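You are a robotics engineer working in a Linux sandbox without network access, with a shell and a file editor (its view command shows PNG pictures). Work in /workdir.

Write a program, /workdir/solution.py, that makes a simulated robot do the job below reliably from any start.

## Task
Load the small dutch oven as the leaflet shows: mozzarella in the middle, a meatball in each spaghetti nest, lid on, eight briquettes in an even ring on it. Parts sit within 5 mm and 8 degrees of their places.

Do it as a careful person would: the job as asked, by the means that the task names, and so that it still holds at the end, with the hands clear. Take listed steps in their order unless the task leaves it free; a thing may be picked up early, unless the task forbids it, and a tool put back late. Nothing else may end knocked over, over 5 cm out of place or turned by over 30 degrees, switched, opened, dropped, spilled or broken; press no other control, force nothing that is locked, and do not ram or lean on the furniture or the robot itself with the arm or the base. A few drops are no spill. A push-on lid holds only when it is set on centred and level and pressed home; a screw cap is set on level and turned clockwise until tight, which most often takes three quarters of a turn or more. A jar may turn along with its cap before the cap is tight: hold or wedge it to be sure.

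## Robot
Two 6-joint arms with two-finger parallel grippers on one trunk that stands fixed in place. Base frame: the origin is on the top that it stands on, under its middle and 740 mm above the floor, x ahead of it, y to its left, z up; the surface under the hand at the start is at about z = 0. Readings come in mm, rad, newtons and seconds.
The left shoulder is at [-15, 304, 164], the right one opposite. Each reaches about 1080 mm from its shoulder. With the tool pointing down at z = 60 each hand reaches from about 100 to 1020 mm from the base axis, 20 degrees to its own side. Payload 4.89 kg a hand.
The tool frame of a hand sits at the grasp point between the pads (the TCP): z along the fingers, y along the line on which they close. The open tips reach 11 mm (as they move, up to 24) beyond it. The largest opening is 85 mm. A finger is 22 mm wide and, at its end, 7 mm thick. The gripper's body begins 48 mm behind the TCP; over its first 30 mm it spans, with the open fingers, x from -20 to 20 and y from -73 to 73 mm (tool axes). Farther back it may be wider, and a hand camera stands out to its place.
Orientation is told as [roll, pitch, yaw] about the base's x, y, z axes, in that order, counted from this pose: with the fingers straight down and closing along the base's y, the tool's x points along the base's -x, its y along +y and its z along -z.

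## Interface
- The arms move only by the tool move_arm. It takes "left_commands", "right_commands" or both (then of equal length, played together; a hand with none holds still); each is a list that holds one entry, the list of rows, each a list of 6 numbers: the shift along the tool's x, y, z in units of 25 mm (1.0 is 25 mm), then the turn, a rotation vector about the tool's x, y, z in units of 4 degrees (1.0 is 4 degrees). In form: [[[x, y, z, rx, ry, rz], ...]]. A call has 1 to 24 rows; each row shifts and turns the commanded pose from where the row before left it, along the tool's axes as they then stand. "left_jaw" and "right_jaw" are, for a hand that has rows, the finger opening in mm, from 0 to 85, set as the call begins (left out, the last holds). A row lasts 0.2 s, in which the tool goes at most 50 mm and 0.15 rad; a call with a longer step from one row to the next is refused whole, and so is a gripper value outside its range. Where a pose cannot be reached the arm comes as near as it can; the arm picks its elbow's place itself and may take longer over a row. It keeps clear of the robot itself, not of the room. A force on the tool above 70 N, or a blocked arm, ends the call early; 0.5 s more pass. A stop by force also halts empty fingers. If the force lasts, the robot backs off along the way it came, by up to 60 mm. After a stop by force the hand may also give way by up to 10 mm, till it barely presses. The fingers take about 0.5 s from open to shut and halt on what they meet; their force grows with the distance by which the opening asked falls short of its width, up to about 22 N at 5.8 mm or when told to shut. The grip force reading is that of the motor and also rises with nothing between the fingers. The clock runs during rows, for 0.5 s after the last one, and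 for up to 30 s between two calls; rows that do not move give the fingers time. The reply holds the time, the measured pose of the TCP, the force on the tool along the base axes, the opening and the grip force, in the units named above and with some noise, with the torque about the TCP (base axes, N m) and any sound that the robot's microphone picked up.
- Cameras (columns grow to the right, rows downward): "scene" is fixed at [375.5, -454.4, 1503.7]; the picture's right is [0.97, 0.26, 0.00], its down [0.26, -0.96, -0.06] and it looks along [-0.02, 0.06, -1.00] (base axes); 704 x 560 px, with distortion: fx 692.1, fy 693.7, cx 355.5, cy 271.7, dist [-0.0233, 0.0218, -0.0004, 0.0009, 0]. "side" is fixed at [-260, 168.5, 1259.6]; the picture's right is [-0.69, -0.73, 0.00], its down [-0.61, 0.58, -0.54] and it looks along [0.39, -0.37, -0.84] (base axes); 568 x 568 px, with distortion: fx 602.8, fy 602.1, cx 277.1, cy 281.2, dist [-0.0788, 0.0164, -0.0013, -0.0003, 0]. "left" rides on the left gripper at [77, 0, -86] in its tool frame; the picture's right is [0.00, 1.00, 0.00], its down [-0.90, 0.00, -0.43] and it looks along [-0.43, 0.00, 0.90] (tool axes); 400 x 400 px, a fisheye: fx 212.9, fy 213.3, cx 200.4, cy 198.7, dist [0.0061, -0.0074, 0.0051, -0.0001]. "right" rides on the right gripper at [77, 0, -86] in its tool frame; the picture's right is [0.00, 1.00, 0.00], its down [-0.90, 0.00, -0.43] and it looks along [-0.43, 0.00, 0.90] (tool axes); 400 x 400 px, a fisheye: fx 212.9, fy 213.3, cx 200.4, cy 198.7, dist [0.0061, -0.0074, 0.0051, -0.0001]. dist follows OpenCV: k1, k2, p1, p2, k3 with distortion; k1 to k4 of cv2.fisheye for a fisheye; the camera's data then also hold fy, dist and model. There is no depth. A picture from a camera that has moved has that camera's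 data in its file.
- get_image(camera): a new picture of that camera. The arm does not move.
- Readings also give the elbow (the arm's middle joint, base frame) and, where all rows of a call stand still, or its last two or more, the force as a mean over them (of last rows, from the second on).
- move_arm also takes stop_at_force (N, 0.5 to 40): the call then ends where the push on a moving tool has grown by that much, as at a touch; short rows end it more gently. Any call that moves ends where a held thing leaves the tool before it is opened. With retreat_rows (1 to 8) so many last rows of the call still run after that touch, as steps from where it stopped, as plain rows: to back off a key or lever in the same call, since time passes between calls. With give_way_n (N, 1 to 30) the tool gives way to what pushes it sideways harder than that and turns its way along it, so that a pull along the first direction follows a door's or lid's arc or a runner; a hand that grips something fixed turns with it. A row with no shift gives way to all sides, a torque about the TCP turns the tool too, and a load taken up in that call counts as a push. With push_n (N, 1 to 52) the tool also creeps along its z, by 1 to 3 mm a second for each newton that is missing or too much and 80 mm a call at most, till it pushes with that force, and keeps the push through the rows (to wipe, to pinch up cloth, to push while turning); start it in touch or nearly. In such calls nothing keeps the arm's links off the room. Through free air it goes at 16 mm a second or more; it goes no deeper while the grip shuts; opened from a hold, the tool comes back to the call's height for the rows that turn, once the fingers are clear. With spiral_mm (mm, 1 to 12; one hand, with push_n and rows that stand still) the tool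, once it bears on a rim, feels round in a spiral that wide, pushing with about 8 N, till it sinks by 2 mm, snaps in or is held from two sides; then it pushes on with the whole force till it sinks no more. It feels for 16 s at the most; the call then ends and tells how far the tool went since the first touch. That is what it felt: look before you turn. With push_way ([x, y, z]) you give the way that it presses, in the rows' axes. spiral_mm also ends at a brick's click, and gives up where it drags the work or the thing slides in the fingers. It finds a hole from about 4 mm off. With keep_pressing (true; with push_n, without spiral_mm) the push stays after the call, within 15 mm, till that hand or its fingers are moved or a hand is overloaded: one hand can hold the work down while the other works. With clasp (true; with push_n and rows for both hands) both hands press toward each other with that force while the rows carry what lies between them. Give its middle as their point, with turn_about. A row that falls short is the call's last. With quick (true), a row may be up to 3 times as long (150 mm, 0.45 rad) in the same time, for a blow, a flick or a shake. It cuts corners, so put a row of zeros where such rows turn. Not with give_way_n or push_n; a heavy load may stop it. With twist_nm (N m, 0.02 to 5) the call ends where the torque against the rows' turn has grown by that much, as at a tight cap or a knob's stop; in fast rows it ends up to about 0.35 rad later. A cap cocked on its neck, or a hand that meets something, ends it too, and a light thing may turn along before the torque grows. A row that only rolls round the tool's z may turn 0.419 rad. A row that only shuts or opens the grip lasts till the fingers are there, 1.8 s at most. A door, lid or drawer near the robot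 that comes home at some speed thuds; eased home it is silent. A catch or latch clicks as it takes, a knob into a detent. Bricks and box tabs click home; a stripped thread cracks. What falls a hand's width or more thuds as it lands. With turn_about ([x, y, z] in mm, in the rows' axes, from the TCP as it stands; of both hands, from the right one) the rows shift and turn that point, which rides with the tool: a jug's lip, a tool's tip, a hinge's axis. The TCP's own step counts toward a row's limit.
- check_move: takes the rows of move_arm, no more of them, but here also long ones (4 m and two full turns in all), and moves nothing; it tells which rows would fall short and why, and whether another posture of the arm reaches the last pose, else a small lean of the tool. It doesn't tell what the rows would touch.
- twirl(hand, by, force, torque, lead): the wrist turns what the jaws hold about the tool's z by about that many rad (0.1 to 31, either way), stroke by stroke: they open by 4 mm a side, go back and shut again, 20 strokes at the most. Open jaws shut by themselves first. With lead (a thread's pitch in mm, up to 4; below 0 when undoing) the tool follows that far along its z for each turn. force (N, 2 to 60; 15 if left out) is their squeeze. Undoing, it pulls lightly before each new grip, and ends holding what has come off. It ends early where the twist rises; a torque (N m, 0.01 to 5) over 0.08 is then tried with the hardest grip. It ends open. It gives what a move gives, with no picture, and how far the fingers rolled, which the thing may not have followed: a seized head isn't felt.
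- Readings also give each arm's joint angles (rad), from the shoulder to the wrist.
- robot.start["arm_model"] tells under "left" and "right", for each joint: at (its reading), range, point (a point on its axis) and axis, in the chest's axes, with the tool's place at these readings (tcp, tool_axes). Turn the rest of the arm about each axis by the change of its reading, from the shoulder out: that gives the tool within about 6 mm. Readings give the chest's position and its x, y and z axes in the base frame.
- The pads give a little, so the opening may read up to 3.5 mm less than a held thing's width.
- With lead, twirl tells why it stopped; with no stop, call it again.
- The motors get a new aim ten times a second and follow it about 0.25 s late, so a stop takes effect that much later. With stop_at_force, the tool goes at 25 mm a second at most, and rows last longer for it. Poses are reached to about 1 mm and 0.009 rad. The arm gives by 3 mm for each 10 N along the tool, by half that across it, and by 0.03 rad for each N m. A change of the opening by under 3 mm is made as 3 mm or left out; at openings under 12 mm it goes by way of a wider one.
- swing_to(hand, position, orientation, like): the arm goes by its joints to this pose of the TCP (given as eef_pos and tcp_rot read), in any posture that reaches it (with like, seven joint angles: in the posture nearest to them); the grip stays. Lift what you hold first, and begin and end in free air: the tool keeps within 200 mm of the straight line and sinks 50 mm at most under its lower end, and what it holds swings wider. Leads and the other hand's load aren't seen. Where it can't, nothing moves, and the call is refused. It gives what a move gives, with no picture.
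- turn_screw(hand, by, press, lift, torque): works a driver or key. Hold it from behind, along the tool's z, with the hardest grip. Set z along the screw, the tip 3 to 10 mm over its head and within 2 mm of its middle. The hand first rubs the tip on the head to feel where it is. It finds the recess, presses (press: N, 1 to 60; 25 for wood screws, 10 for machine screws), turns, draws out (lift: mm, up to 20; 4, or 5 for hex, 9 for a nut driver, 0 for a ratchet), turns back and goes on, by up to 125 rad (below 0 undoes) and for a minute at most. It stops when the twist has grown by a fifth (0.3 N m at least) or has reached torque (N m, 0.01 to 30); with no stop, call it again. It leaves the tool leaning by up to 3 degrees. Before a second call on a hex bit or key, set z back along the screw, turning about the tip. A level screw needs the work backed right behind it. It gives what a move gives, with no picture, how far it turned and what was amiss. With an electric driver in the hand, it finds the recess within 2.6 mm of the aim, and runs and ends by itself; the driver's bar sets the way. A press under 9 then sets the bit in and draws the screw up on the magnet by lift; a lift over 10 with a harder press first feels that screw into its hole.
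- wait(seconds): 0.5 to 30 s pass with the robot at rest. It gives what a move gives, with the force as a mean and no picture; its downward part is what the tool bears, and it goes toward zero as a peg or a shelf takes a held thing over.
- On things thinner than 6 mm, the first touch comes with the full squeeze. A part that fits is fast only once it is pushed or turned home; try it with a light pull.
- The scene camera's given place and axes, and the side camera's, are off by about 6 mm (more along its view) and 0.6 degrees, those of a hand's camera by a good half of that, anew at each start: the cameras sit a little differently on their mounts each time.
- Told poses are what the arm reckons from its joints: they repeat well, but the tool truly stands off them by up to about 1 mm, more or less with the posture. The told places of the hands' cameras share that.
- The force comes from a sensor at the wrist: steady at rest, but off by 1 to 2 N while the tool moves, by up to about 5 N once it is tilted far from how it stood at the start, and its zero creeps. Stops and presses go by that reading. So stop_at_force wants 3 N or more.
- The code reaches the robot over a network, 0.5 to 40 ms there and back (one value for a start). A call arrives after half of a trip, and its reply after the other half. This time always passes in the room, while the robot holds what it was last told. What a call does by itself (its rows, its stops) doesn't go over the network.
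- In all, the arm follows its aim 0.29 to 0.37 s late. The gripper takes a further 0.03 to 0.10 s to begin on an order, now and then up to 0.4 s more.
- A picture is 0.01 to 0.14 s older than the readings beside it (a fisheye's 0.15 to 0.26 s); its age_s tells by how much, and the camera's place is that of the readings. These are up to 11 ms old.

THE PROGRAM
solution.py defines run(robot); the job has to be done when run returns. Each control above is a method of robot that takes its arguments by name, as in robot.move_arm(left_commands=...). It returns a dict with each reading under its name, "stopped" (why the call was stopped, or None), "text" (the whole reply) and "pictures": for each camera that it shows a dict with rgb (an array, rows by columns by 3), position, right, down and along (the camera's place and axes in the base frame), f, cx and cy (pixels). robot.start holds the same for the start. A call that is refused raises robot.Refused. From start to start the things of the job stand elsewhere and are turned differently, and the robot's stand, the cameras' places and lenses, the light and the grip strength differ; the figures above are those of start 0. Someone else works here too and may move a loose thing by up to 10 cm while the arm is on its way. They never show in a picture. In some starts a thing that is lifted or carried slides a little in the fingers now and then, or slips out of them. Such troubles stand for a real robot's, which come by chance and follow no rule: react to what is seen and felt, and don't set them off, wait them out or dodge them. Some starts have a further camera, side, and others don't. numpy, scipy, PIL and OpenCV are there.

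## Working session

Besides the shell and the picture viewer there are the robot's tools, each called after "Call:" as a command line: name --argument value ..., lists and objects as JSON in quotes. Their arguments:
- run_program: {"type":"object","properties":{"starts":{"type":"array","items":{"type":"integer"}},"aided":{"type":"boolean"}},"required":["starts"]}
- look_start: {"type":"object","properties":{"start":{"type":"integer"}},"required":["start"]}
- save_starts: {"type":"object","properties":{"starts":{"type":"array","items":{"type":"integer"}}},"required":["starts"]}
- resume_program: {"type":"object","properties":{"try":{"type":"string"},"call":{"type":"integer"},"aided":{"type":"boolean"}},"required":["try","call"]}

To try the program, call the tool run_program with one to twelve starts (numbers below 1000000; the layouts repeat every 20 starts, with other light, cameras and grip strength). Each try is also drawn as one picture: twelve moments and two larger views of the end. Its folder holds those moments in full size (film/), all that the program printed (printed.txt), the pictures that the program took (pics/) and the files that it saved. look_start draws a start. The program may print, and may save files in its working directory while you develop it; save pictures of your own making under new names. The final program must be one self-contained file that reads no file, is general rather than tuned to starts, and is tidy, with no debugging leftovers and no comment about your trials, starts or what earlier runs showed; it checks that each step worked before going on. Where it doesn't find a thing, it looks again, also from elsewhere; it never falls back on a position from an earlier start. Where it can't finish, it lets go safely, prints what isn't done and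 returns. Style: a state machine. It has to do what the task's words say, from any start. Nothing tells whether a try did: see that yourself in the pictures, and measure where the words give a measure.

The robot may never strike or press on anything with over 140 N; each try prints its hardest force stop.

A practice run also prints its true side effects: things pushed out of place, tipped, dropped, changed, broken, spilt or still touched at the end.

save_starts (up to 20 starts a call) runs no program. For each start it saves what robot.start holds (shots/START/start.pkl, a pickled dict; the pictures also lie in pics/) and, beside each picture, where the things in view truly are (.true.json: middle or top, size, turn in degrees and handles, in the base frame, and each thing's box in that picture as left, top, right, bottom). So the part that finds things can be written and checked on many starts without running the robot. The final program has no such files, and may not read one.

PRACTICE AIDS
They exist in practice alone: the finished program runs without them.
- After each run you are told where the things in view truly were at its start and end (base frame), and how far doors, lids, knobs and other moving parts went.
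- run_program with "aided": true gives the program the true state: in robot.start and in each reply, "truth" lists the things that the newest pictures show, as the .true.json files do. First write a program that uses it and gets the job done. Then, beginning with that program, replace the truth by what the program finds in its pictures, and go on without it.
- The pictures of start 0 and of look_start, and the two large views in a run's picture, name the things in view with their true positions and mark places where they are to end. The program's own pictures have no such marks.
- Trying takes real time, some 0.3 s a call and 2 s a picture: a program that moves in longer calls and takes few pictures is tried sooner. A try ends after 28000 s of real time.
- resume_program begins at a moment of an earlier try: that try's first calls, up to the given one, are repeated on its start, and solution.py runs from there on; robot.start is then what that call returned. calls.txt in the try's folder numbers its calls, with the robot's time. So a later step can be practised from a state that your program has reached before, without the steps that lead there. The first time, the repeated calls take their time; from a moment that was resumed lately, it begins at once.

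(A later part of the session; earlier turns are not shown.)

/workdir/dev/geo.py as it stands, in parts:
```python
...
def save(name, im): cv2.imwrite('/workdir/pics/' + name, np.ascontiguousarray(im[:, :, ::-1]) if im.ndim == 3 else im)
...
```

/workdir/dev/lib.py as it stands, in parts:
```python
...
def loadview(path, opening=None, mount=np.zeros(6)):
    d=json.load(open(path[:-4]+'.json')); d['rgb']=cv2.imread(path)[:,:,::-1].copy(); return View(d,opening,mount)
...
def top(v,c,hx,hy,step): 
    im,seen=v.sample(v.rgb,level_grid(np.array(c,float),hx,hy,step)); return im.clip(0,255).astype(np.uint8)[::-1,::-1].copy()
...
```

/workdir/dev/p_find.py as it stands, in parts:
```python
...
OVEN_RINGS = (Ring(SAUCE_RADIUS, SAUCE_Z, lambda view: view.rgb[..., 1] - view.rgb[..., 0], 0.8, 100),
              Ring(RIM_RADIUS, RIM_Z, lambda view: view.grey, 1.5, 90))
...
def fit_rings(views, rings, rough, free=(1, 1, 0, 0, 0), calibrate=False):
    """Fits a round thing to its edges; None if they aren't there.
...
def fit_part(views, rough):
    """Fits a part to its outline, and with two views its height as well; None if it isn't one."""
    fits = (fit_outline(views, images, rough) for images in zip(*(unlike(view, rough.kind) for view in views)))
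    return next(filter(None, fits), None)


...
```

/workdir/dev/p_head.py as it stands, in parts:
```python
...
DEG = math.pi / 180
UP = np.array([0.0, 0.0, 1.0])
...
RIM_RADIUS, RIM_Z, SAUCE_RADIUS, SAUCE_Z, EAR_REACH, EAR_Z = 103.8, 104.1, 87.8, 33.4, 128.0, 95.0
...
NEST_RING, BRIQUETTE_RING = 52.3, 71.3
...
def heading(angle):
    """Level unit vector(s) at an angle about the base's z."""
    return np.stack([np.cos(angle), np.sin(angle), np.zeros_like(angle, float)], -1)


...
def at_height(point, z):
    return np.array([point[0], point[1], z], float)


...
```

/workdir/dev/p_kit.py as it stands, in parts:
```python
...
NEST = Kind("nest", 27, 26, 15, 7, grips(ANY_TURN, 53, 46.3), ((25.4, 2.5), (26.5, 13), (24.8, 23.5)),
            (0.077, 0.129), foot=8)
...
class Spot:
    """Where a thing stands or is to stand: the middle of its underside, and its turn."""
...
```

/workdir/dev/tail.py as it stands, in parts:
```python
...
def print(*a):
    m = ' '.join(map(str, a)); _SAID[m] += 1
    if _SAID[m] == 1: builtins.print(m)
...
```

Call:
run_program --starts '[154,155,156,157,158,159,160,161,162,163]'

```text
start 154: the program ran to its end; ended at 718 s after 416 calls; force stops 0; side effects: none; picture: runs/059_start154/film.png
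truly, at the start (base frame, mm): small oven lid middle [236.0, -800.0, 26.0], turned 38.0 degrees; mozzarella piece middle [144.0, -148.0, 15.0], turned 120.0 degrees; spaghetti nest middle [209.0, -120.0, 17.0], turned -60.0 degrees; frozen meatball middle [173.0, -200.0, 18.0], turned -60.0 degrees; spaghetti nest middle [249.0, -191.0, 17.0], turned 10.0 degrees; frozen meatball middle [203.0, -252.0, 18.0], turned 40.0 degrees; spaghetti nest middle [290.0, -263.0, 17.0], turned 80.0 degrees; frozen meatball middle [233.0, -304.0, 18.0], turned 140.0 degrees; quick-light briquette middle [465.0, -102.0, 17.0], turned -94.0 degrees; quick-light briquette middle [459.0, -169.0, 17.0], turned -90.0 degrees; quick-light briquette middle [453.0, -237.0, 17.0], turned -97.0 degrees; quick-light briquette middle [447.0, -305.0, 17.0], turned -100.0 degrees; quick-light briquette middle [533.0, -108.0, 17.0], turned -102.0 degrees; quick-light briquette middle [527.0, -175.0, 17.0], turned -101.0 degrees; quick-light briquette middle [521.0, -243.0, 17.0], turned -96.0 degrees; quick-light briquette middle [515.0, -311.0, 17.0], turned -102.0 degrees
truly, at the end (base frame, mm): small oven lid middle [325.0, -501.0, 124.0], turned 90.0 degrees; mozzarella piece middle [326.0, -501.0, 44.0], turned 30.0 degrees; spaghetti nest middle [299.0, -545.0, 46.0], turned -164.0 degrees; frozen meatball middle [378.0, -498.0, 58.0], turned -137.0 degrees; spaghetti nest middle [300.0, -453.0, 46.0], turned -36.0 degrees; frozen meatball middle [299.0, -452.0, 58.0], turned -22.0 degrees; spaghetti nest middle [379.0, -500.0, 46.0], turned 21.0 degrees; frozen meatball middle [299.0, -543.0, 58.0], turned 80.0 degrees; quick-light briquette middle [395.0, -500.0, 123.0], turned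 -90.0 degrees; quick-light briquette middle [254.0, -501.0, 123.0], turned 90.0 degrees; quick-light briquette middle [275.0, -450.0, 123.0], turned -45.0 degrees; quick-light briquette middle [276.0, -549.0, 123.0], turned 45.0 degrees; quick-light briquette middle [378.0, -451.0, 123.0], turned -135.0 degrees; quick-light briquette middle [323.0, -428.0, 123.0], turned -180.0 degrees; quick-light briquette middle [375.0, -551.0, 123.0], turned -135.0 degrees; quick-light briquette middle [325.0, -571.0, 123.0], turned -90.0 degrees
The oven is loaded.

start 155: the program ran to its end; ended at 748 s after 421 calls; force stops 0; side effects: none; picture: runs/059_start155/film.png
truly, at the start (base frame, mm): small oven lid middle [259.0, -297.0, 26.0], turned 97.0 degrees; mozzarella piece middle [206.0, 410.0, 15.0], turned 78.0 degrees; spaghetti nest middle [272.0, 388.0, 17.0], turned -102.0 degrees; frozen meatball middle [193.0, 352.0, 18.0], turned -102.0 degrees; spaghetti nest middle [255.0, 308.0, 17.0], turned -32.0 degrees; frozen meatball middle [180.0, 293.0, 18.0], turned -2.0 degrees; spaghetti nest middle [238.0, 227.0, 17.0], turned 38.0 degrees; frozen meatball middle [168.0, 234.0, 18.0], turned 98.0 degrees; quick-light briquette middle [448.0, 402.0, 17.0], turned -91.0 degrees; quick-light briquette middle [446.0, 334.0, 17.0], turned -87.0 degrees; quick-light briquette middle [443.0, 266.0, 17.0], turned -94.0 degrees; quick-light briquette middle [441.0, 198.0, 17.0], turned -97.0 degrees; quick-light briquette middle [516.0, 400.0, 17.0], turned -99.0 degrees; quick-light briquette middle [514.0, 332.0, 17.0], turned -98.0 degrees; quick-light briquette middle [511.0, 264.0, 17.0], turned -93.0 degrees; quick-light briquette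 middle [509.0, 196.0, 17.0], turned -99.0 degrees
truly, at the end (base frame, mm): small oven lid middle [325.0, 0.0, 124.0], turned 90.0 degrees; mozzarella piece middle [325.0, 1.0, 44.0], turned 48.0 degrees; spaghetti nest middle [298.0, -46.0, 46.0], turned -42.0 degrees; frozen meatball middle [297.0, -44.0, 58.0], turned -61.0 degrees; spaghetti nest middle [298.0, 45.0, 46.0], turned -63.0 degrees; frozen meatball middle [298.0, 47.0, 58.0], turned -62.0 degrees; frozen meatball middle [377.0, 1.0, 58.0], turned 143.0 degrees; quick-light briquette middle [327.0, 73.0, 123.0], turned 0.0 degrees; quick-light briquette middle [377.0, -49.0, 123.0], turned 44.0 degrees; quick-light briquette middle [326.0, -72.0, 123.0], turned -90.0 degrees; quick-light briquette middle [273.0, -49.0, 123.0], turned -135.0 degrees; quick-light briquette middle [376.0, 51.0, 123.0], turned -135.0 degrees; quick-light briquette middle [397.0, -1.0, 123.0], turned -90.0 degrees; quick-light briquette middle [275.0, 50.0, 123.0], turned -45.0 degrees; quick-light briquette middle [254.0, 1.0, 123.0], turned 180.0 degrees; grooved post middle [468.0, 636.0, 74.0], turned -90.0 degrees
The oven is loaded.

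start 156: the program ran to its end; ended at 705 s after 405 calls; force stops 0; side effects: none; picture: runs/059_start156/film.png
truly, at the start (base frame, mm): small oven lid middle [290.0, -481.0, 26.0], turned -159.0 degrees; mozzarella piece middle [159.0, 192.0, 15.0], turned 87.0 degrees; spaghetti nest middle [229.0, 180.0, 17.0], turned -93.0 degrees; frozen meatball middle [156.0, 132.0, 18.0], turned -93.0 degrees; spaghetti nest middle [224.0, 98.0, 17.0], turned -23.0 degrees; frozen meatball middle [152.0, 72.0, 18.0], turned 7.0 degrees; spaghetti nest middle [219.0, 16.0, 17.0], turned 47.0 degrees; frozen meatball middle [149.0, 12.0, 18.0], turned 107.0 degrees; quick-light briquette middle [416.0, 201.0, 17.0], turned -84.0 degrees; quick-light briquette middle [422.0, 134.0, 17.0], turned -80.0 degrees; quick-light briquette middle [428.0, 66.0, 17.0], turned -87.0 degrees; quick-light briquette middle [434.0, -2.0, 17.0], turned -90.0 degrees; quick-light briquette middle [484.0, 207.0, 17.0], turned -92.0 degrees; quick-light briquette middle [490.0, 139.0, 17.0], turned -91.0 degrees; quick-light briquette middle [495.0, 72.0, 17.0], turned -86.0 degrees; quick-light briquette middle [501.0, 4.0, 17.0], turned -92.0 degrees
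truly, at the end (base frame, mm): small oven lid middle [326.0, -201.0, 124.0], turned -90.0 degrees; mozzarella piece middle [325.0, -202.0, 44.0], turned 102.0 degrees; spaghetti nest middle [300.0, -245.0, 46.0], turned 56.0 degrees; frozen meatball middle [300.0, -246.0, 58.0], turned -79.0 degrees; spaghetti nest middle [299.0, -155.0, 46.0], turned -68.0 degrees; frozen meatball middle [378.0, -201.0, 58.0], turned -25.0 degrees; spaghetti nest middle [379.0, -201.0, 46.0], turned -88.0 degrees; frozen meatball middle [299.0, -154.0, 58.0], turned 62.0 degrees; quick-light briquette middle [397.0, -200.0, 123.0], turned -90.0 degrees; quick-light briquette middle [376.0, -253.0, 123.0], turned -136.0 degrees; quick-light briquette middle [275.0, -150.0, 123.0], turned 45.0 degrees; quick-light briquette middle [254.0, -200.0, 123.0], turned -90.0 degrees; quick-light briquette middle [377.0, -149.0, 123.0], turned -135.0 degrees; quick-light briquette middle [326.0, -129.0, 123.0], turned 0.0 degrees; quick-light briquette middle [276.0, -250.0, 123.0], turned -135.0 degrees; quick-light briquette middle [327.0, -272.0, 123.0], turned 90.0 degrees
The oven is loaded.

start 157: the program ran to its end; ended at 723 s after 415 calls; force stops 0; side effects: none; picture: runs/059_start157/film.png
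truly, at the start (base frame, mm): small oven lid middle [183.0, -797.0, 26.0], turned 161.0 degrees; mozzarella piece middle [153.0, -133.0, 15.0], turned 93.0 degrees; spaghetti nest middle [224.0, -138.0, 17.0], turned -87.0 degrees; frozen meatball middle [156.0, -193.0, 18.0], turned -87.0 degrees; spaghetti nest middle [228.0, -220.0, 17.0], turned -17.0 degrees; frozen meatball middle [159.0, -253.0, 18.0], turned 13.0 degrees; spaghetti nest middle [232.0, -301.0, 17.0], turned 53.0 degrees; frozen meatball middle [162.0, -313.0, 18.0], turned 113.0 degrees; quick-light briquette middle [430.0, -106.0, 17.0], turned -79.0 degrees; quick-light briquette middle [443.0, -173.0, 17.0], turned -74.0 degrees; quick-light briquette middle [455.0, -240.0, 17.0], turned -81.0 degrees; quick-light briquette middle [468.0, -306.0, 17.0], turned -84.0 degrees; quick-light briquette middle [497.0, -93.0, 17.0], turned -86.0 degrees; quick-light briquette middle [510.0, -160.0, 17.0], turned -85.0 degrees; quick-light briquette middle [522.0, -227.0, 17.0], turned -80.0 degrees; quick-light briquette middle [535.0, -294.0, 17.0], turned -86.0 degrees
truly, at the end (base frame, mm): small oven lid middle [326.0, -500.0, 124.0], turned -90.0 degrees; mozzarella piece middle [325.0, -501.0, 44.0], turned 17.0 degrees; spaghetti nest middle [299.0, -545.0, 46.0], turned -71.0 degrees; frozen meatball middle [378.0, -499.0, 58.0], turned -164.0 degrees; spaghetti nest middle [377.0, -500.0, 46.0], turned -63.0 degrees; frozen meatball middle [299.0, -455.0, 58.0], turned -63.0 degrees; spaghetti nest middle [299.0, -454.0, 46.0], turned -56.0 degrees; frozen meatball middle [301.0, -545.0, 58.0], turned 48.0 degrees; quick-light briquette middle [396.0, -500.0, 123.0], turned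 -90.0 degrees; quick-light briquette middle [254.0, -500.0, 123.0], turned -90.0 degrees; quick-light briquette middle [275.0, -451.0, 123.0], turned -45.0 degrees; quick-light briquette middle [276.0, -549.0, 123.0], turned -135.0 degrees; quick-light briquette middle [377.0, -449.0, 123.0], turned -135.0 degrees; quick-light briquette middle [324.0, -428.0, 123.0], turned 180.0 degrees; quick-light briquette middle [376.0, -551.0, 123.0], turned -134.0 degrees; quick-light briquette middle [326.0, -570.0, 123.0], turned -180.0 degrees
The oven is loaded.

start 158: the program ran to its end; ended at 741 s after 417 calls; force stops 0; side effects: none; picture: runs/059_start158/film.png
truly, at the start (base frame, mm): small oven lid middle [306.0, -376.0, 26.0], turned 106.0 degrees; mozzarella piece middle [235.0, 273.0, 15.0], turned 83.0 degrees; spaghetti nest middle [304.0, 256.0, 17.0], turned -97.0 degrees; frozen meatball middle [228.0, 213.0, 18.0], turned -97.0 degrees; spaghetti nest middle [294.0, 175.0, 17.0], turned -27.0 degrees; frozen meatball middle [221.0, 153.0, 18.0], turned 3.0 degrees; spaghetti nest middle [284.0, 93.0, 17.0], turned 43.0 degrees; frozen meatball middle [214.0, 94.0, 18.0], turned 103.0 degrees; quick-light briquette middle [442.0, 302.0, 17.0], turned -83.0 degrees; quick-light briquette middle [449.0, 234.0, 17.0], turned -79.0 degrees; quick-light briquette middle [456.0, 166.0, 17.0], turned -86.0 degrees; quick-light briquette middle [463.0, 99.0, 17.0], turned -89.0 degrees; quick-light briquette middle [510.0, 308.0, 17.0], turned -91.0 degrees; quick-light briquette middle [517.0, 241.0, 17.0], turned -90.0 degrees; quick-light briquette middle [523.0, 173.0, 17.0], turned -85.0 degrees; quick-light briquette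 middle [530.0, 106.0, 17.0], turned -91.0 degrees
truly, at the end (base frame, mm): small oven lid middle [326.0, -102.0, 124.0], turned 90.0 degrees; mozzarella piece middle [325.0, -101.0, 44.0], turned 53.0 degrees; spaghetti nest middle [298.0, -145.0, 46.0], turned 53.0 degrees; frozen meatball middle [299.0, -145.0, 58.0], turned -49.0 degrees; spaghetti nest middle [299.0, -55.0, 46.0], turned -117.0 degrees; frozen meatball middle [300.0, -56.0, 58.0], turned -12.0 degrees; spaghetti nest middle [378.0, -101.0, 46.0], turned -31.0 degrees; frozen meatball middle [378.0, -100.0, 58.0], turned 89.0 degrees; quick-light briquette middle [275.0, -151.0, 123.0], turned -45.0 degrees; quick-light briquette middle [397.0, -101.0, 123.0], turned -180.0 degrees; quick-light briquette middle [326.0, -172.0, 123.0], turned 180.0 degrees; quick-light briquette middle [276.0, -51.0, 123.0], turned 46.0 degrees; quick-light briquette middle [375.0, -51.0, 123.0], turned 135.0 degrees; quick-light briquette middle [254.0, -102.0, 123.0], turned -89.0 degrees; quick-light briquette middle [325.0, -29.0, 123.0], turned 0.0 degrees; quick-light briquette middle [376.0, -151.0, 123.0], turned -44.0 degrees
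The oven is loaded.

start 159: the program ran to its end; ended at 776 s after 447 calls; force stops 0; side effects: none; picture: runs/059_start159/film.png
truly, at the start (base frame, mm): small oven lid middle [348.0, -413.0, 26.0], turned -116.0 degrees; mozzarella piece middle [185.0, 286.0, 15.0], turned 98.0 degrees; spaghetti nest middle [255.0, 288.0, 17.0], turned -82.0 degrees; frozen meatball middle [193.0, 226.0, 18.0], turned -82.0 degrees; spaghetti nest middle [267.0, 207.0, 17.0], turned -12.0 degrees; frozen meatball middle [202.0, 167.0, 18.0], turned 18.0 degrees; spaghetti nest middle [279.0, 125.0, 17.0], turned 58.0 degrees; frozen meatball middle [211.0, 107.0, 18.0], turned 118.0 degrees; quick-light briquette middle [410.0, 285.0, 17.0], turned -85.0 degrees; quick-light briquette middle [415.0, 218.0, 17.0], turned -81.0 degrees; quick-light briquette middle [420.0, 150.0, 17.0], turned -88.0 degrees; quick-light briquette middle [425.0, 82.0, 17.0], turned -91.0 degrees; quick-light briquette middle [478.0, 290.0, 17.0], turned -93.0 degrees; quick-light briquette middle [483.0, 222.0, 17.0], turned -92.0 degrees; quick-light briquette middle [488.0, 155.0, 17.0], turned -87.0 degrees; quick-light briquette middle [492.0, 87.0, 17.0], turned -93.0 degrees
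truly, at the end (base frame, mm): small oven lid middle [327.0, -99.0, 124.0], turned -90.0 degrees; mozzarella piece middle [326.0, -101.0, 44.0], turned 83.0 degrees; spaghetti nest middle [299.0, -144.0, 46.0], turned 5.0 degrees; frozen meatball middle [300.0, -143.0, 58.0], turned -49.0 degrees; spaghetti nest middle [300.0, -55.0, 46.0], turned 4.0 degrees; frozen meatball middle [301.0, -52.0, 58.0], turned -5.0 degrees; spaghetti nest middle [378.0, -99.0, 46.0], turned 104.0 degrees; frozen meatball middle [379.0, -100.0, 58.0], turned 119.0 degrees; quick-light briquette middle [398.0, -99.0, 123.0], turned 0.0 degrees; quick-light briquette middle [377.0, -150.0, 123.0], turned -45.0 degrees; quick-light briquette middle [276.0, -48.0, 123.0], turned -135.0 degrees; quick-light briquette middle [255.0, -99.0, 123.0], turned -90.0 degrees; quick-light briquette middle [376.0, -48.0, 123.0], turned -135.0 degrees; quick-light briquette middle [328.0, -28.0, 123.0], turned 180.0 degrees; quick-light briquette middle [276.0, -149.0, 123.0], turned -135.0 degrees; quick-light briquette middle [327.0, -170.0, 123.0], turned -90.0 degrees
place: stopped in row 5 (left hand): the held thing left the tool; the commanded pose is now the measured one
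The oven is loaded.

start 160: the program ran to its end; ended at 756 s after 445 calls; force stops 0; side effects: none; picture: runs/059_start160/film.png
truly, at the start (base frame, mm): small oven lid middle [244.0, -683.0, 26.0], turned 104.0 degrees; mozzarella piece middle [240.0, -7.0, 15.0], turned 65.0 degrees; spaghetti nest middle [300.0, -44.0, 17.0], turned -115.0 degrees; frozen meatball middle [214.0, -61.0, 18.0], turned -115.0 degrees; spaghetti nest middle [265.0, -118.0, 17.0], turned -45.0 degrees; frozen meatball middle [188.0, -116.0, 18.0], turned -15.0 degrees; spaghetti nest middle [230.0, -193.0, 17.0], turned 25.0 degrees; frozen meatball middle [163.0, -170.0, 18.0], turned 85.0 degrees; quick-light briquette middle [436.0, -4.0, 17.0], turned -83.0 degrees; quick-light briquette middle [443.0, -72.0, 17.0], turned -79.0 degrees; quick-light briquette middle [450.0, -140.0, 17.0], turned -86.0 degrees; quick-light briquette middle [457.0, -207.0, 17.0], turned -89.0 degrees; quick-light briquette middle [504.0, 3.0, 17.0], turned -91.0 degrees; quick-light briquette middle [511.0, -65.0, 17.0], turned -90.0 degrees; quick-light briquette middle [517.0, -133.0, 17.0], turned -85.0 degrees; quick-light briquette middle [524.0, -200.0, 17.0], turned -91.0 degrees
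truly, at the end (base frame, mm): small oven lid middle [326.0, -399.0, 124.0], turned 90.0 degrees; mozzarella piece middle [327.0, -401.0, 44.0], turned 34.0 degrees; spaghetti nest middle [299.0, -445.0, 46.0], turned 141.0 degrees; frozen meatball middle [377.0, -401.0, 57.0], turned -57.0 degrees; spaghetti nest middle [300.0, -354.0, 46.0], turned 29.0 degrees; frozen meatball middle [300.0, -353.0, 58.0], turned -31.0 degrees; spaghetti nest middle [377.0, -401.0, 46.0], turned 14.0 degrees; frozen meatball middle [298.0, -445.0, 58.0], turned 24.0 degrees; quick-light briquette middle [377.0, -350.0, 123.0], turned -136.0 degrees; quick-light briquette middle [376.0, -449.0, 123.0], turned 135.0 degrees; quick-light briquette middle [326.0, -470.0, 123.0], turned -90.0 degrees; quick-light briquette middle [276.0, -347.0, 123.0], turned 45.0 degrees; quick-light briquette middle [397.0, -400.0, 123.0], turned 180.0 degrees; quick-light briquette middle [326.0, -327.0, 123.0], turned 180.0 degrees; quick-light briquette middle [255.0, -398.0, 123.0], turned 90.0 degrees; quick-light briquette middle [274.0, -450.0, 123.0], turned -137.0 degrees
place: stopped in row 3 (right hand): the held thing left the tool; the commanded pose is now the measured one
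The oven is loaded.

start 161: the program ran to its end; ended at 792 s after 437 calls; force stops 0; side effects: none; picture: runs/059_start161/film.png
truly, at the start (base frame, mm): small oven lid middle [321.0, -518.0, 26.0], turned 98.0 degrees; mozzarella piece middle [195.0, 145.0, 15.0], turned 92.0 degrees; spaghetti nest middle [265.0, 139.0, 17.0], turned -88.0 degrees; frozen meatball middle [197.0, 85.0, 18.0], turned -88.0 degrees; spaghetti nest middle [269.0, 58.0, 17.0], turned -18.0 degrees; frozen meatball middle [200.0, 25.0, 18.0], turned 12.0 degrees; spaghetti nest middle [272.0, -24.0, 17.0], turned 52.0 degrees; frozen meatball middle [203.0, -35.0, 18.0], turned 112.0 degrees; quick-light briquette middle [479.0, 157.0, 17.0], turned -99.0 degrees; quick-light briquette middle [467.0, 90.0, 17.0], turned -95.0 degrees; quick-light briquette middle [456.0, 23.0, 17.0], turned -102.0 degrees; quick-light briquette middle [444.0, -44.0, 17.0], turned -104.0 degrees; quick-light briquette middle [546.0, 145.0, 17.0], turned -106.0 degrees; quick-light briquette middle [534.0, 78.0, 17.0], turned -106.0 degrees; quick-light briquette middle [523.0, 11.0, 17.0], turned -101.0 degrees; quick-light briquette middle [511.0, -56.0, 17.0], turned -106.0 degrees
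truly, at the end (base frame, mm): small oven lid middle [325.0, -250.0, 124.0], turned 90.0 degrees; mozzarella piece middle [325.0, -251.0, 44.0], turned 62.0 degrees; spaghetti nest middle [299.0, -296.0, 46.0], turned 34.0 degrees; frozen meatball middle [377.0, -251.0, 58.0], turned -133.0 degrees; spaghetti nest middle [297.0, -204.0, 46.0], turned -18.0 degrees; frozen meatball middle [299.0, -296.0, 58.0], turned 82.0 degrees; spaghetti nest middle [378.0, -251.0, 46.0], turned 22.0 degrees; frozen meatball middle [298.0, -204.0, 58.0], turned 72.0 degrees; quick-light briquette middle [396.0, -250.0, 123.0], turned -90.0 degrees; quick-light briquette middle [376.0, -300.0, 123.0], turned 134.0 degrees; quick-light briquette middle [325.0, -321.0, 123.0], turned 90.0 degrees; quick-light briquette middle [274.0, -301.0, 123.0], turned 45.0 degrees; quick-light briquette middle [375.0, -200.0, 123.0], turned -45.0 degrees; quick-light briquette middle [325.0, -178.0, 123.0], turned 180.0 degrees; quick-light briquette middle [274.0, -199.0, 123.0], turned -135.0 degrees; quick-light briquette middle [253.0, -250.0, 123.0], turned 180.0 degrees
pick: stopped in row 4 (right hand): the held thing left the tool; the commanded pose is now the measured one
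The oven is loaded.

start 162: the program ran to its end; ended at 697 s after 412 calls; force stops 0; side effects: none; picture: runs/059_start162/film.png
truly, at the start (base frame, mm): small oven lid middle [259.0, -828.0, 26.0], turned 150.0 degrees; mozzarella piece middle [225.0, -105.0, 15.0], turned 74.0 degrees; spaghetti nest middle [290.0, -132.0, 17.0], turned -106.0 degrees; frozen meatball middle [208.0, -163.0, 18.0], turned -106.0 degrees; spaghetti nest middle [268.0, -211.0, 17.0], turned -36.0 degrees; frozen meatball middle [192.0, -221.0, 18.0], turned -6.0 degrees; spaghetti nest middle [246.0, -290.0, 17.0], turned 34.0 degrees; frozen meatball middle [176.0, -279.0, 18.0], turned 94.0 degrees; quick-light briquette middle [439.0, -105.0, 17.0], turned -96.0 degrees; quick-light briquette middle [431.0, -173.0, 17.0], turned -92.0 degrees; quick-light briquette middle [422.0, -240.0, 17.0], turned -99.0 degrees; quick-light briquette middle [413.0, -307.0, 17.0], turned -102.0 degrees; quick-light briquette middle [507.0, -114.0, 17.0], turned -104.0 degrees; quick-light briquette middle [498.0, -181.0, 17.0], turned -103.0 degrees; quick-light briquette middle [489.0, -249.0, 17.0], turned -98.0 degrees; quick-light briquette middle [481.0, -316.0, 17.0], turned -104.0 degrees
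truly, at the end (base frame, mm): small oven lid middle [326.0, -501.0, 124.0], turned -90.0 degrees; mozzarella piece middle [325.0, -501.0, 44.0], turned 15.0 degrees; spaghetti nest middle [301.0, -546.0, 46.0], turned 30.0 degrees; frozen meatball middle [379.0, -499.0, 58.0], turned -179.0 degrees; spaghetti nest middle [379.0, -499.0, 46.0], turned -110.0 degrees; frozen meatball middle [299.0, -454.0, 58.0], turned -52.0 degrees; spaghetti nest middle [300.0, -455.0, 46.0], turned -70.0 degrees; frozen meatball middle [301.0, -547.0, 58.0], turned 18.0 degrees; quick-light briquette middle [398.0, -500.0, 123.0], turned -90.0 degrees; quick-light briquette middle [377.0, -550.0, 123.0], turned 135.0 degrees; quick-light briquette middle [275.0, -452.0, 123.0], turned -42.0 degrees; quick-light briquette middle [327.0, -572.0, 123.0], turned -179.0 degrees; quick-light briquette middle [376.0, -450.0, 123.0], turned 135.0 degrees; quick-light briquette middle [326.0, -429.0, 123.0], turned 91.0 degrees; quick-light briquette middle [255.0, -500.0, 123.0], turned -90.0 degrees; quick-light briquette middle [276.0, -551.0, 123.0], turned -45.0 degrees
The oven is loaded.

start 163: the program ran to its end; ended at 753 s after 429 calls; force stops 0; side effects: none; picture: runs/059_start163/film.png
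truly, at the start (base frame, mm): small oven lid middle [257.0, -683.0, 26.0], turned 159.0 degrees; mozzarella piece middle [177.0, -33.0, 15.0], turned 100.0 degrees; spaghetti nest middle [247.0, -29.0, 17.0], turned -80.0 degrees; frozen meatball middle [187.0, -92.0, 18.0], turned -80.0 degrees; spaghetti nest middle [261.0, -110.0, 17.0], turned -10.0 degrees; frozen meatball middle [197.0, -152.0, 18.0], turned 20.0 degrees; spaghetti nest middle [275.0, -191.0, 17.0], turned 60.0 degrees; frozen meatball middle [208.0, -211.0, 18.0], turned 120.0 degrees; quick-light briquette middle [399.0, -5.0, 17.0], turned -85.0 degrees; quick-light briquette middle [404.0, -73.0, 17.0], turned -81.0 degrees; quick-light briquette middle [409.0, -140.0, 17.0], turned -88.0 degrees; quick-light briquette middle [414.0, -208.0, 17.0], turned -90.0 degrees; quick-light briquette middle [467.0, 0.0, 17.0], turned -92.0 degrees; quick-light briquette middle [472.0, -68.0, 17.0], turned -92.0 degrees; quick-light briquette middle [477.0, -135.0, 17.0], turned -87.0 degrees; quick-light briquette middle [482.0, -203.0, 17.0], turned -92.0 degrees
truly, at the end (base frame, mm): small oven lid middle [326.0, -399.0, 124.0], turned 91.0 degrees; mozzarella piece middle [325.0, -400.0, 44.0], turned 40.0 degrees; spaghetti nest middle [299.0, -445.0, 46.0], turned 126.0 degrees; frozen meatball middle [377.0, -399.0, 58.0], turned -155.0 degrees; spaghetti nest middle [300.0, -354.0, 46.0], turned -25.0 degrees; frozen meatball middle [300.0, -355.0, 58.0], turned -25.0 degrees; spaghetti nest middle [377.0, -400.0, 46.0], turned -30.0 degrees; frozen meatball middle [300.0, -446.0, 58.0], turned 89.0 degrees; quick-light briquette middle [397.0, -399.0, 123.0], turned -180.0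 degrees; quick-light briquette middle [377.0, -448.0, 123.0], turned -135.0 degrees; quick-light briquette middle [324.0, -470.0, 123.0], turned -90.0 degrees; quick-light briquette middle [276.0, -348.0, 123.0], turned 135.0 degrees; quick-light briquette middle [377.0, -349.0, 123.0], turned -135.0 degrees; quick-light briquette middle [325.0, -328.0, 123.0], turned -180.0 degrees; quick-light briquette middle [255.0, -400.0, 123.0], turned 90.0 degrees; quick-light briquette middle [275.0, -451.0, 123.0], turned -135.0 degrees
The oven is loaded.
```

```bash
cd /workdir; cmp solution.py solution_059.py && echo same; ls runs/059_start155 runs/059_start155/pics | head -80; for s in 159 160 161; do echo == $s; cat runs/059_start$s/printed.txt; grep -n -i "left the tool\|thud\|sound\|crack" runs/059_start$s/calls.txt | head; done; head -5 runs/059_start155/calls.txt; cat dev/lib.py
```

```text
same
runs/059_start155:
calls.txt
film
film.png
pics
printed.txt
solution.py

runs/059_start155/pics:
000_left.json
000_left.png
000_right.json
000_right.png
000_scene.json
000_scene.png
000_side.json
000_side.png
006_right.json
006_right.png
010_right.json
010_right.png
013_right.json
013_right.png
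017_right.json
017_right.png
023_right.json
023_right.png
032_left.json
032_left.png
036_left.json
036_left.png
039_left.json
039_left.png
042_left.json
042_left.png
048_left.json
048_left.png
053_left.json
053_left.png
058_left.json
058_left.png
082_left.json
082_left.png
095_left.json
095_left.png
099_left.json
099_left.png
103_left.json
103_left.png
113_left.json
113_left.png
122_left.json
122_left.png
126_left.json
126_left.png
131_left.json
131_left.png
139_left.json
139_left.png
148_left.json
148_left.png
151_left.json
151_left.png
156_left.json
156_left.png
165_left.json
165_left.png
174_left.json
174_left.png
177_left.json
177_left.png
182_left.json
182_left.png
190_left.json
190_left.png
199_left.json
199_left.png
202_left.json
202_left.png
208_left.json
== 159
place: stopped in row 5 (left hand): the held thing left the tool; the commanded pose is now the measured one
The oven is loaded.
== 160
place: stopped in row 3 (right hand): the held thing left the tool; the commanded pose is now the measured one
The oven is loaded.
== 161
pick: stopped in row 4 (right hand): the held thing left the tool; the commanded pose is now the measured one
The oven is loaded.
1 0.6 s check_move
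2 4.1 s move_arm
3 4.1 s check_move
4 6.4 s move_arm
5 6.5 s get_image
import os, sys, json, pickle, glob
for _p in ('p_head','p_view','p_kit','p_find','p_arm','p_room','p_move','p_job'):
    _f='/workdir/dev/'+_p+'.py'
    if os.path.exists(_f): exec(compile(open(_f).read(),_f,'exec'))
from geo import start, truth, save, sheet, runpics
def loadview(path, opening=None, mount=np.zeros(6)):
    d=json.load(open(path[:-4]+'.json')); d['rgb']=cv2.imread(path)[:,:,::-1].copy(); return View(d,opening,mount)
def startviews(s):
    st=start(s); return {k:View(p, 85 if k in('left','right') else None) for k,p in st['pictures'].items()}
def top(v,c,hx,hy,step): 
    im,seen=v.sample(v.rgb,level_grid(np.array(c,float),hx,hy,step)); return im.clip(0,255).astype(np.uint8)[::-1,::-1].copy()
def runlog(run):
    d='/workdir/runs/'+run; L=pickle.load(open(d+'/log.pkl','rb'))
    files=sorted(f for f in glob.glob(d+'/pics/*.png') if not os.path.basename(f).startswith('000_'))
    assert len(files)==len(L),(len(files),len(L))
    for l,f in zip(L,files): l['file']=f
    return L
def logview(l,mount=None):
    m=l['mount'] if mount is None else mount
    return loadview(l['file'],l['opening'],np.zeros(6) if m is None else m)
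def raw(l): return cv2.imread(l['file'])[:,:,::-1].copy()
```

View /workdir/runs/059_start155/film.png

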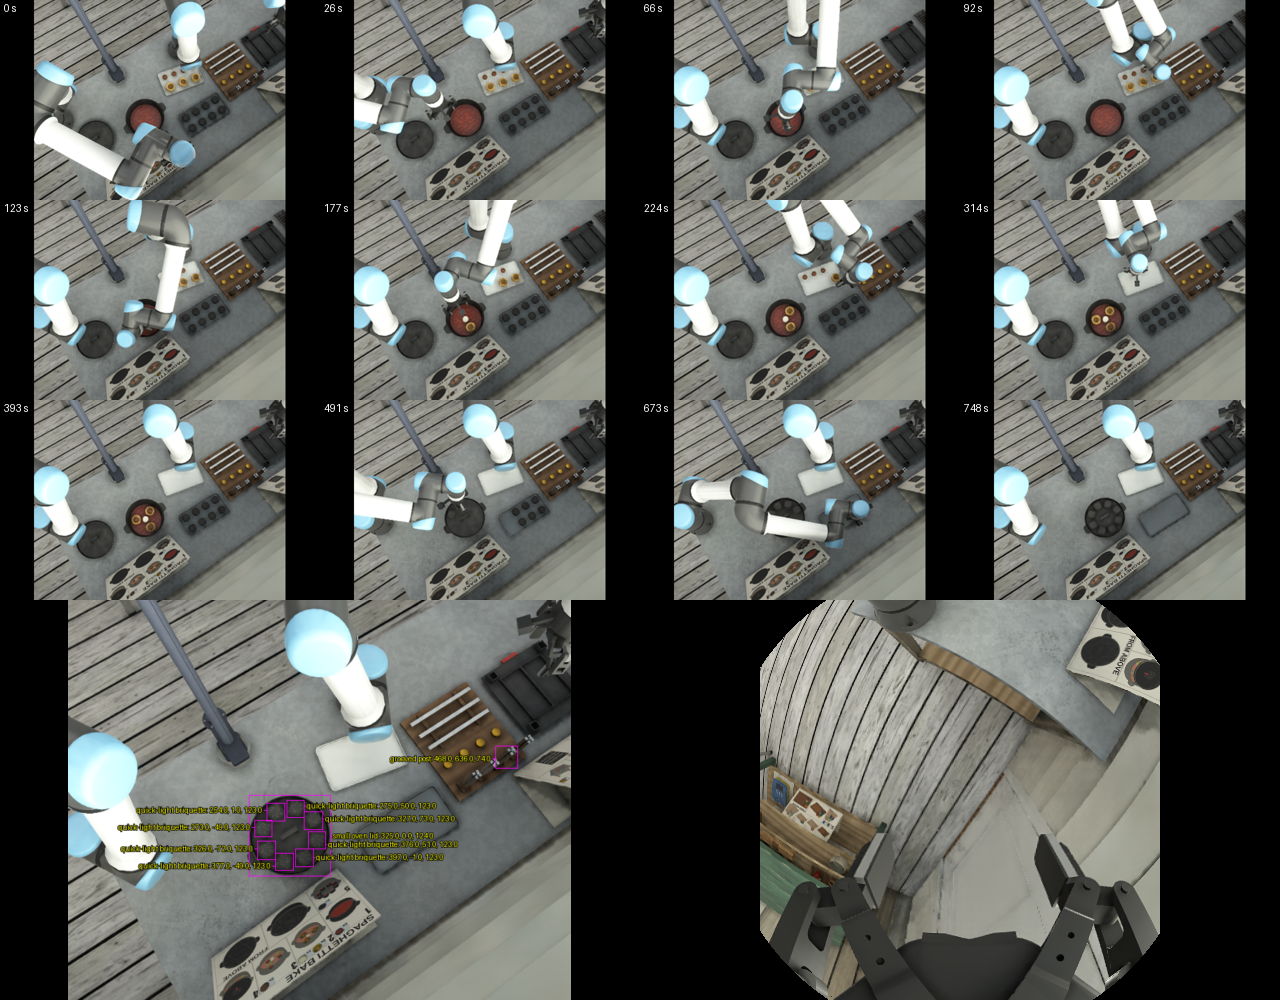

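```bash
cd /workdir/dev; ls ../runs/059_start155/film; ls ../runs/059_start155/pics | grep png | tr '\n' ' '; cat t72.py; cat t79.py | head -40; sed -n 1,60p geo.py
```

```text
00_0s.png
01_26s.png
02_66s.png
03_92s.png
04_123s.png
05_177s.png
06_224s.png
07_314s.png
08_393s.png
09_491s.png
10_673s.png
11_748s.png
000_left.png 000_right.png 000_scene.png 000_side.png 006_right.png 010_right.png 013_right.png 017_right.png 023_right.png 032_left.png 036_left.png 039_left.png 042_left.png 048_left.png 053_left.png 058_left.png 082_left.png 095_left.png 099_left.png 103_left.png 113_left.png 122_left.png 126_left.png 131_left.png 139_left.png 148_left.png 151_left.png 156_left.png 165_left.png 174_left.png 177_left.png 182_left.png 190_left.png 199_left.png 202_left.png 208_left.png 215_left.png 224_left.png 228_left.png 233_left.png 240_left.png 249_left.png 256_right.png 260_right.png 268_right.png 276_right.png 279_right.png 284_right.png 291_right.png 300_right.png 303_right.png 307_right.png 315_right.png 323_right.png 326_right.png 330_right.png 339_right.png 347_right.png 351_right.png 355_right.png 362_right.png 371_right.png 374_right.png 378_right.png 387_right.png 395_right.png 398_right.png 402_right.png 410_right.png 418_right.png 421_right.png 425_right.png 433_right.png 441_right.png 447_left.png 452_left.png 459_left.png 467_left.png from lib import *
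import lib
run=sys.argv[1]; P=np.array([float(a) for a in sys.argv[2].split(',')]); kind=globals()[sys.argv[3]]
fs=sorted(f for f in glob.glob('/workdir/runs/'+run+'/pics/*t.png'))
if len(sys.argv)>4: fs=[f for f in fs if int(os.path.basename(f).split('_')[0])>=int(sys.argv[4])]
ims=[]
for f in fs:
    v=loadview(f,85)
    d=length(v.place-P)
    if not v.sample(v.clear,(P+UP*12)[None,None])[1].item() or d>600: continue
    rs=spot_parts(v,kind,P,25)
    out=[]
    for r in rs[:2]:
        old=lib.looks_like; info={}
        def ll(view,spot): info['col']=np.round(top_colour(view,spot,.25,.55),3); info['white']=view.white; return old(view,spot)
        import builtins
        s=fit_part([v],r)
        out.append((np.round(r.place-P,1), s and round(s.match,2)))
    sp=Spot(P,0,kind)
    print(os.path.basename(f),'d %.0f'%d,'slant %.0f'%(math.atan2(apart(v.place,P),v.place[2]-P[2])/DEG),out,np.round(top_colour(v,sp,.25,.55),3),'white %.0f'%v.white)
    ims.append(cv2.resize(top(v,P+UP*12,70,70,0.5),(280,280)))
    cv2.putText(ims[-1],os.path.basename(f)[:3],(4,16),0,0.6,(0,0,255),2)
while len(ims)%4: ims.append(ims[0]*0)
save('o72.png',np.vstack([np.hstack(ims[i:i+4]) for i in range(0,min(len(ims),16),4)]))
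from lib import *
np.set_printoptions(precision=0, suppress=True, linewidth=220)
TILT=math.atan2(.43,.9); CAM=np.array([[0,-math.cos(TILT),-math.sin(TILT)],[1,0,0],[0,-math.sin(TILT),math.cos(TILT)]])
fs=sorted(f for f in glob.glob('/workdir/runs/056_start151/pics/*t.png') if '/000_' not in f)
for f in fs:
    v=loadview(f,85); R=v.axes@CAM.T; p=v.place-R@CAMERA_IN_TOOL
    if int(os.path.basename(f)[:3])>205 or p[1]<-500:
        L=[l for g in spot_lids(v,np.array([190,-670,0.]),120) if (l:=fit_lid([v],g))]
        print(os.path.basename(f),p,'yaw %.0f lean %.0f'%(math.atan2(-R[0,1],R[1,1])/DEG,math.atan2(R[2,0],-R[2,2])/DEG),[l.place for l in L[:1]])
print(pickle.load(open('rooms.pkl','rb'))[11][:3])
import json, pickle, numpy as np, cv2
from scipy.spatial.transform import Rotation as Rot
R0 = np.diag([-1., 1., -1.])
def rpy2R(rpy): return Rot.from_euler('xyz', rpy).as_matrix() @ R0
class Cam:
    def __init__(s, d, rgb=None):
        s.p = np.array(d['position'], float)
        R = np.array([d['right'], d['down'], d['along']], float).T
        u, _, vt = np.linalg.svd(R); s.R = u @ vt
        s.f = np.array([d['f'], d.get('fy', d['f'])]); s.c = np.array([d['cx'], d['cy']])
        s.k = np.array(d.get('dist', [0]*5), float); s.fish = d.get('model') == 'fisheye'
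        s.rgb = d.get('rgb', rgb); s.d = d
    def proj(s, P):
        P = np.asarray(P, float); q = (P - s.p) @ s.R
        if s.fish:
            r = np.hypot(q[..., 0], q[..., 1]) + 1e-9; t = np.arctan2(r, q[..., 2]); t2 = t*t
            td = t*(1 + t2*(s.k[0] + t2*(s.k[1] + t2*(s.k[2] + t2*s.k[3]))))
            xy = q[..., :2]*(td/r)[..., None]
        else:
            x = q[..., 0]/q[..., 2]; y = q[..., 1]/q[..., 2]; r2 = x*x+y*y
            k1, k2, p1, p2, k3 = s.k; g = 1 + r2*(k1 + r2*(k2 + r2*k3))
            xy = np.stack([x*g + 2*p1*x*y + p2*(r2+2*x*x), y*g + p1*(r2+2*y*y) + 2*p2*x*y], -1)
        return xy*s.f + s.c
    def ray(s, uv):
        xy = (np.asarray(uv, float) - s.c)/s.f
        if s.fish:
            td = np.linalg.norm(xy, axis=-1) + 1e-12; t = td.copy()
            for _ in range(8):
                t2 = t*t; t = td/(1 + t2*(s.k[0] + t2*(s.k[1] + t2*(s.k[2] + t2*s.k[3]))))
            q = np.concatenate([xy*(np.sin(t)/td)[..., None], np.cos(t)[..., None]], -1)
        else:
            x, y = xy[..., 0].copy(), xy[..., 1].copy(); k1, k2, p1, p2, k3 = s.k
            for _ in range(8):
                r2 = x*x+y*y; g = 1 + r2*(k1 + r2*(k2 + r2*k3))
                x, y = (xy[..., 0] - 2*p1*x*y - p2*(r2+2*x*x))/g, (xy[..., 1] - p1*(r2+2*y*y) - 2*p2*x*y)/g
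            q = np.stack([x, y, np.ones_like(x)], -1); q /= np.linalg.norm(q, axis=-1, keepdims=True)
        return q @ s.R.T
    def onz(s, uv, z):
        d = s.ray(uv); return s.p + d*((z - s.p[2])/d[..., 2])[..., None]
def loadpic(path):
    return Cam(json.load(open(path[:-4] + '.json')), cv2.imread(path)[:, :, ::-1].copy())
def start(s): return pickle.load(open(f'/workdir/shots/{s}/start.pkl', 'rb'))
def truth(s):
    import glob
    T = {}
    for f in glob.glob(f'/workdir/shots/{s}/pics/*.true.json'):
        for t in json.load(open(f))['things']: T[(t['name'], tuple(t['centre']))] = t
    return list(T.values())
def tri(obs):
    A = np.zeros((3, 3)); b = np.zeros(3)
    for c, uv in obs:
        d = c.ray(np.array(uv, float)); M = np.eye(3) - np.outer(d, d); A += M; b += M @ c.p
    return np.linalg.solve(A, b)
def topview(c, x0, x1, y0, y1, z, res):
    X, Y = np.meshgrid(np.arange(x1, x0, -res), np.arange(y1, y0, -res), indexing='ij')
    uv = c.proj(np.stack([X, Y, np.full_like(X, z, dtype=float)], -1)).astype(np.float32)
    return cv2.remap(c.rgb, uv[..., 0], uv[..., 1], cv2.INTER_CUBIC)
def save(name, im): cv2.imwrite('/workdir/pics/' + name, np.ascontiguousarray(im[:, :, ::-1]) if im.ndim == 3 else im)
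def runpics(run, cam='right'):
    import glob
```

```bash
cd /workdir/dev; cat > t90.py <<'E'
from lib import *
np.set_printoptions(precision=1, suppress=True)
R='/workdir/runs/059_start155/'
a,b=(cv2.imread(R+'film/'+f)[:,:,::-1] for f in ('00_0s.png','11_748s.png'))
print(a.shape)
h,w=a.shape[:2]
crop=lambda im: cv2.resize(im[int(.08*h):int(.55*h),int(.62*w):],(540,520),interpolation=cv2.INTER_CUBIC)
v=loadview(R+'pics/249_left.png',85)
c=np.array([325.,0,0])
fit=fit_rings([v],OVEN_RINGS,c); print('oven',fit[0])
for t in (0,120,240):
    want=fit[0]+heading(t*DEG)*NEST_RING
    s=fit_part([v],Spot(at_height(want,SAUCE_Z),0,NEST))
    print(t, s and s.place-at_height(want,SAUCE_Z))
save('o90.png',np.hstack([crop(a),crop(b),cv2.resize(top(v,c+UP*55,120,120,0.5),(520,520))]))
E
python t90.py
cat > t91.py <<'E'
import re, math, numpy as np
Y={154:-500,155:0,156:-200,157:-500,158:-100,159:-100,160:-400,161:-250,162:-500,163:-400}
D={154:"325,-501,90|326,-501|299,-545;300,-453;379,-500|378,-498;299,-452;299,-543|395,-500,-90;254,-501,90;275,-450,-45;276,-549,45;378,-451,-135;323,-428,-180;375,-551,-135;325,-571,-90",
155:"325,0,90|325,1|298,-46;298,45|297,-44;298,47;377,1|327,73,0;377,-49,44;326,-72,-90;273,-49,-135;376,51,-135;397,-1,-90;275,50,-45;254,1,180",
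156:"326,-201,-90|325,-202|300,-245;299,-155;379,-201|300,-246;378,-201;299,-154|397,-200,-90;376,-253,-136;275,-150,45;254,-200,-90;377,-149,-135;326,-129,0;276,-250,-135;327,-272,90",
157:"326,-500,-90|325,-501|299,-545;377,-500;299,-454|378,-499;299,-455;301,-545|396,-500,-90;254,-500,-90;275,-451,-45;276,-549,-135;377,-449,-135;324,-428,180;376,-551,-134;326,-570,-180",
158:"326,-102,90|325,-101|298,-145;299,-55;378,-101|299,-145;300,-56;378,-100|275,-151,-45;397,-101,-180;326,-172,180;276,-51,46;375,-51,135;254,-102,-89;325,-29,0;376,-151,-44",
159:"327,-99,-90|326,-101|299,-144;300,-55;378,-99|300,-143;301,-52;379,-100|398,-99,0;377,-150,-45;276,-48,-135;255,-99,-90;376,-48,-135;328,-28,180;276,-149,-135;327,-170,-90",
160:"326,-399,90|327,-401|299,-445;300,-354;377,-401|377,-401;300,-353;298,-445|377,-350,-136;376,-449,135;326,-470,-90;276,-347,45;397,-400,180;326,-327,180;255,-398,90;274,-450,-137",
161:"325,-250,90|325,-251|299,-296;297,-204;378,-251|377,-251;299,-296;298,-204|396,-250,-90;376,-300,134;325,-321,90;274,-301,45;375,-200,-45;325,-178,180;274,-199,-135;253,-250,180",
162:"326,-501,-90|325,-501|301,-546;379,-499;300,-455|379,-499;299,-454;301,-547|398,-500,-90;377,-550,135;275,-452,-42;327,-572,-179;376,-450,135;326,-429,91;255,-500,-90;276,-551,-45",
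163:"326,-399,91|325,-400|299,-445;300,-354;377,-400|377,-399;300,-355;300,-446|397,-399,-180;377,-448,-135;324,-470,-90;276,-348,135;377,-349,-135;325,-328,-180;255,-400,90;275,-451,-135"}
for s,d in D.items():
    c=np.array([325.5,Y[s]]); out=[]
    for part,(r,n) in zip(d.split('|'),((0,1),(0,1),(52.3,3),(52.3,3),(71.3,8))):
        e=[];ye=[0]
        for p in part.split(';'):
            v=np.array(p.split(','),float); q=v[:2]-c
            k=round(math.atan2(q[1],q[0])/(2*math.pi/n))*2*math.pi/n
            e.append(np.linalg.norm(q-r*np.array([math.cos(k),math.sin(k)])))
            if len(v)>2: ye.append(abs((v[2]-math.degrees(k)+45)%90-45))
        out.append('%.1f/%d'%(max(e),round(max(ye))))
    print(s,out)
E
python t91.py
```

```text
(400, 640, 3)
154 ['1.1/0', '1.1/0', '1.8/0', '2.7/0', '2.6/0']
155 ['0.5/0', '1.1/0', '1.5/0', '2.7/0', '2.5/1']
156 ['1.1/0', '2.1/0', '1.6/0', '1.0/0', '2.6/1']
157 ['0.5/0', '1.1/0', '0.8/0', '1.7/0', '1.7/1']
158 ['2.1/0', '1.1/0', '1.4/0', '1.4/0', '2.0/1']
159 ['1.8/0', '1.1/0', '1.3/0', '3.2/0', '2.6/0']
160 ['1.1/0', '1.8/0', '1.3/0', '1.8/0', '2.7/2']
161 ['0.5/0', '1.1/0', '2.5/0', '1.5/0', '1.2/1']
162 ['1.1/0', '1.1/0', '1.8/0', '2.4/0', '2.4/3']
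163 ['1.1/1', '0.5/0', '1.0/0', '1.3/0', '2.6/0']Traceback (most recent call last):
  File "/workdir/dev/t90.py", line 10, in <module>
    fit=fit_rings([v],OVEN_RINGS,c); print('oven',fit[0])
                                                  ~~~^^^
TypeError: 'NoneType' object is not subscriptable
```

```bash
cd /workdir/dev; cat > t90.py <<'E'
from lib import *
np.set_printoptions(precision=1, suppress=True)
R='/workdir/runs/059_start155/'
a,b=(cv2.imread(R+'film/'+f)[:,:,::-1] for f in ('00_0s.png','11_748s.png'))
h,w=a.shape[:2]
crop=lambda im: cv2.resize(im[int(.08*h):int(.55*h),int(.62*w):],(520,400),interpolation=cv2.INTER_CUBIC)
c=np.array([325.,0,0]); raws=[]
for n in ('174_left','199_left','224_left','249_left'):
    v=loadview(R+'pics/'+n+'.png',85)
    fit=fit_rings([v],OVEN_RINGS,c,calibrate=True); print(n,v.place,'oven',fit and fit[0])
    raws.append(cv2.resize(cv2.imread(R+'pics/'+n+'.png')[:,:,::-1],(520,520)))
    if fit:
        for t in (0,120,240):
            want=at_height(fit[0]+heading(t*DEG)*NEST_RING,SAUCE_Z)
            s=fit_part([v],Spot(want,0,NEST))
            print('  ',t, s and s.place-want)
save('o90.png',np.vstack([np.hstack([crop(a),crop(b)]),np.hstack(raws[2:])]))
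E
python t90.py
```

```text
174_left [325.1   0.2 240. ] oven [321.9   4.2   0. ]
   0 [-0.7 -0.7  0. ]
   120 [-0.4 -1.   0. ]
   240 [-0.8 -0.2  0. ]
199_left [325.1   1.5 240.3] oven [325.8   3.8   0. ]
   0 [-0.8 -0.4  0. ]
   120 [-0.6 -0.8  0. ]
   240 [-1.1 -0.1  0. ]
224_left [325.5   0.9 241. ] oven [320.5   1.2   0. ]
   0 [-0.4 -0.6  0. ]
   120 [-0.1 -0.8  0. ]
   240 [-0.8 -0.2  0. ]
249_left [325.2   0.1 240.8] oven [325.1   4.1   0. ]
   0 [-0.7 -0.7  0. ]
   120 [-0.4 -0.9  0. ]
   240 [-1.1 -0.2  0. ]
```

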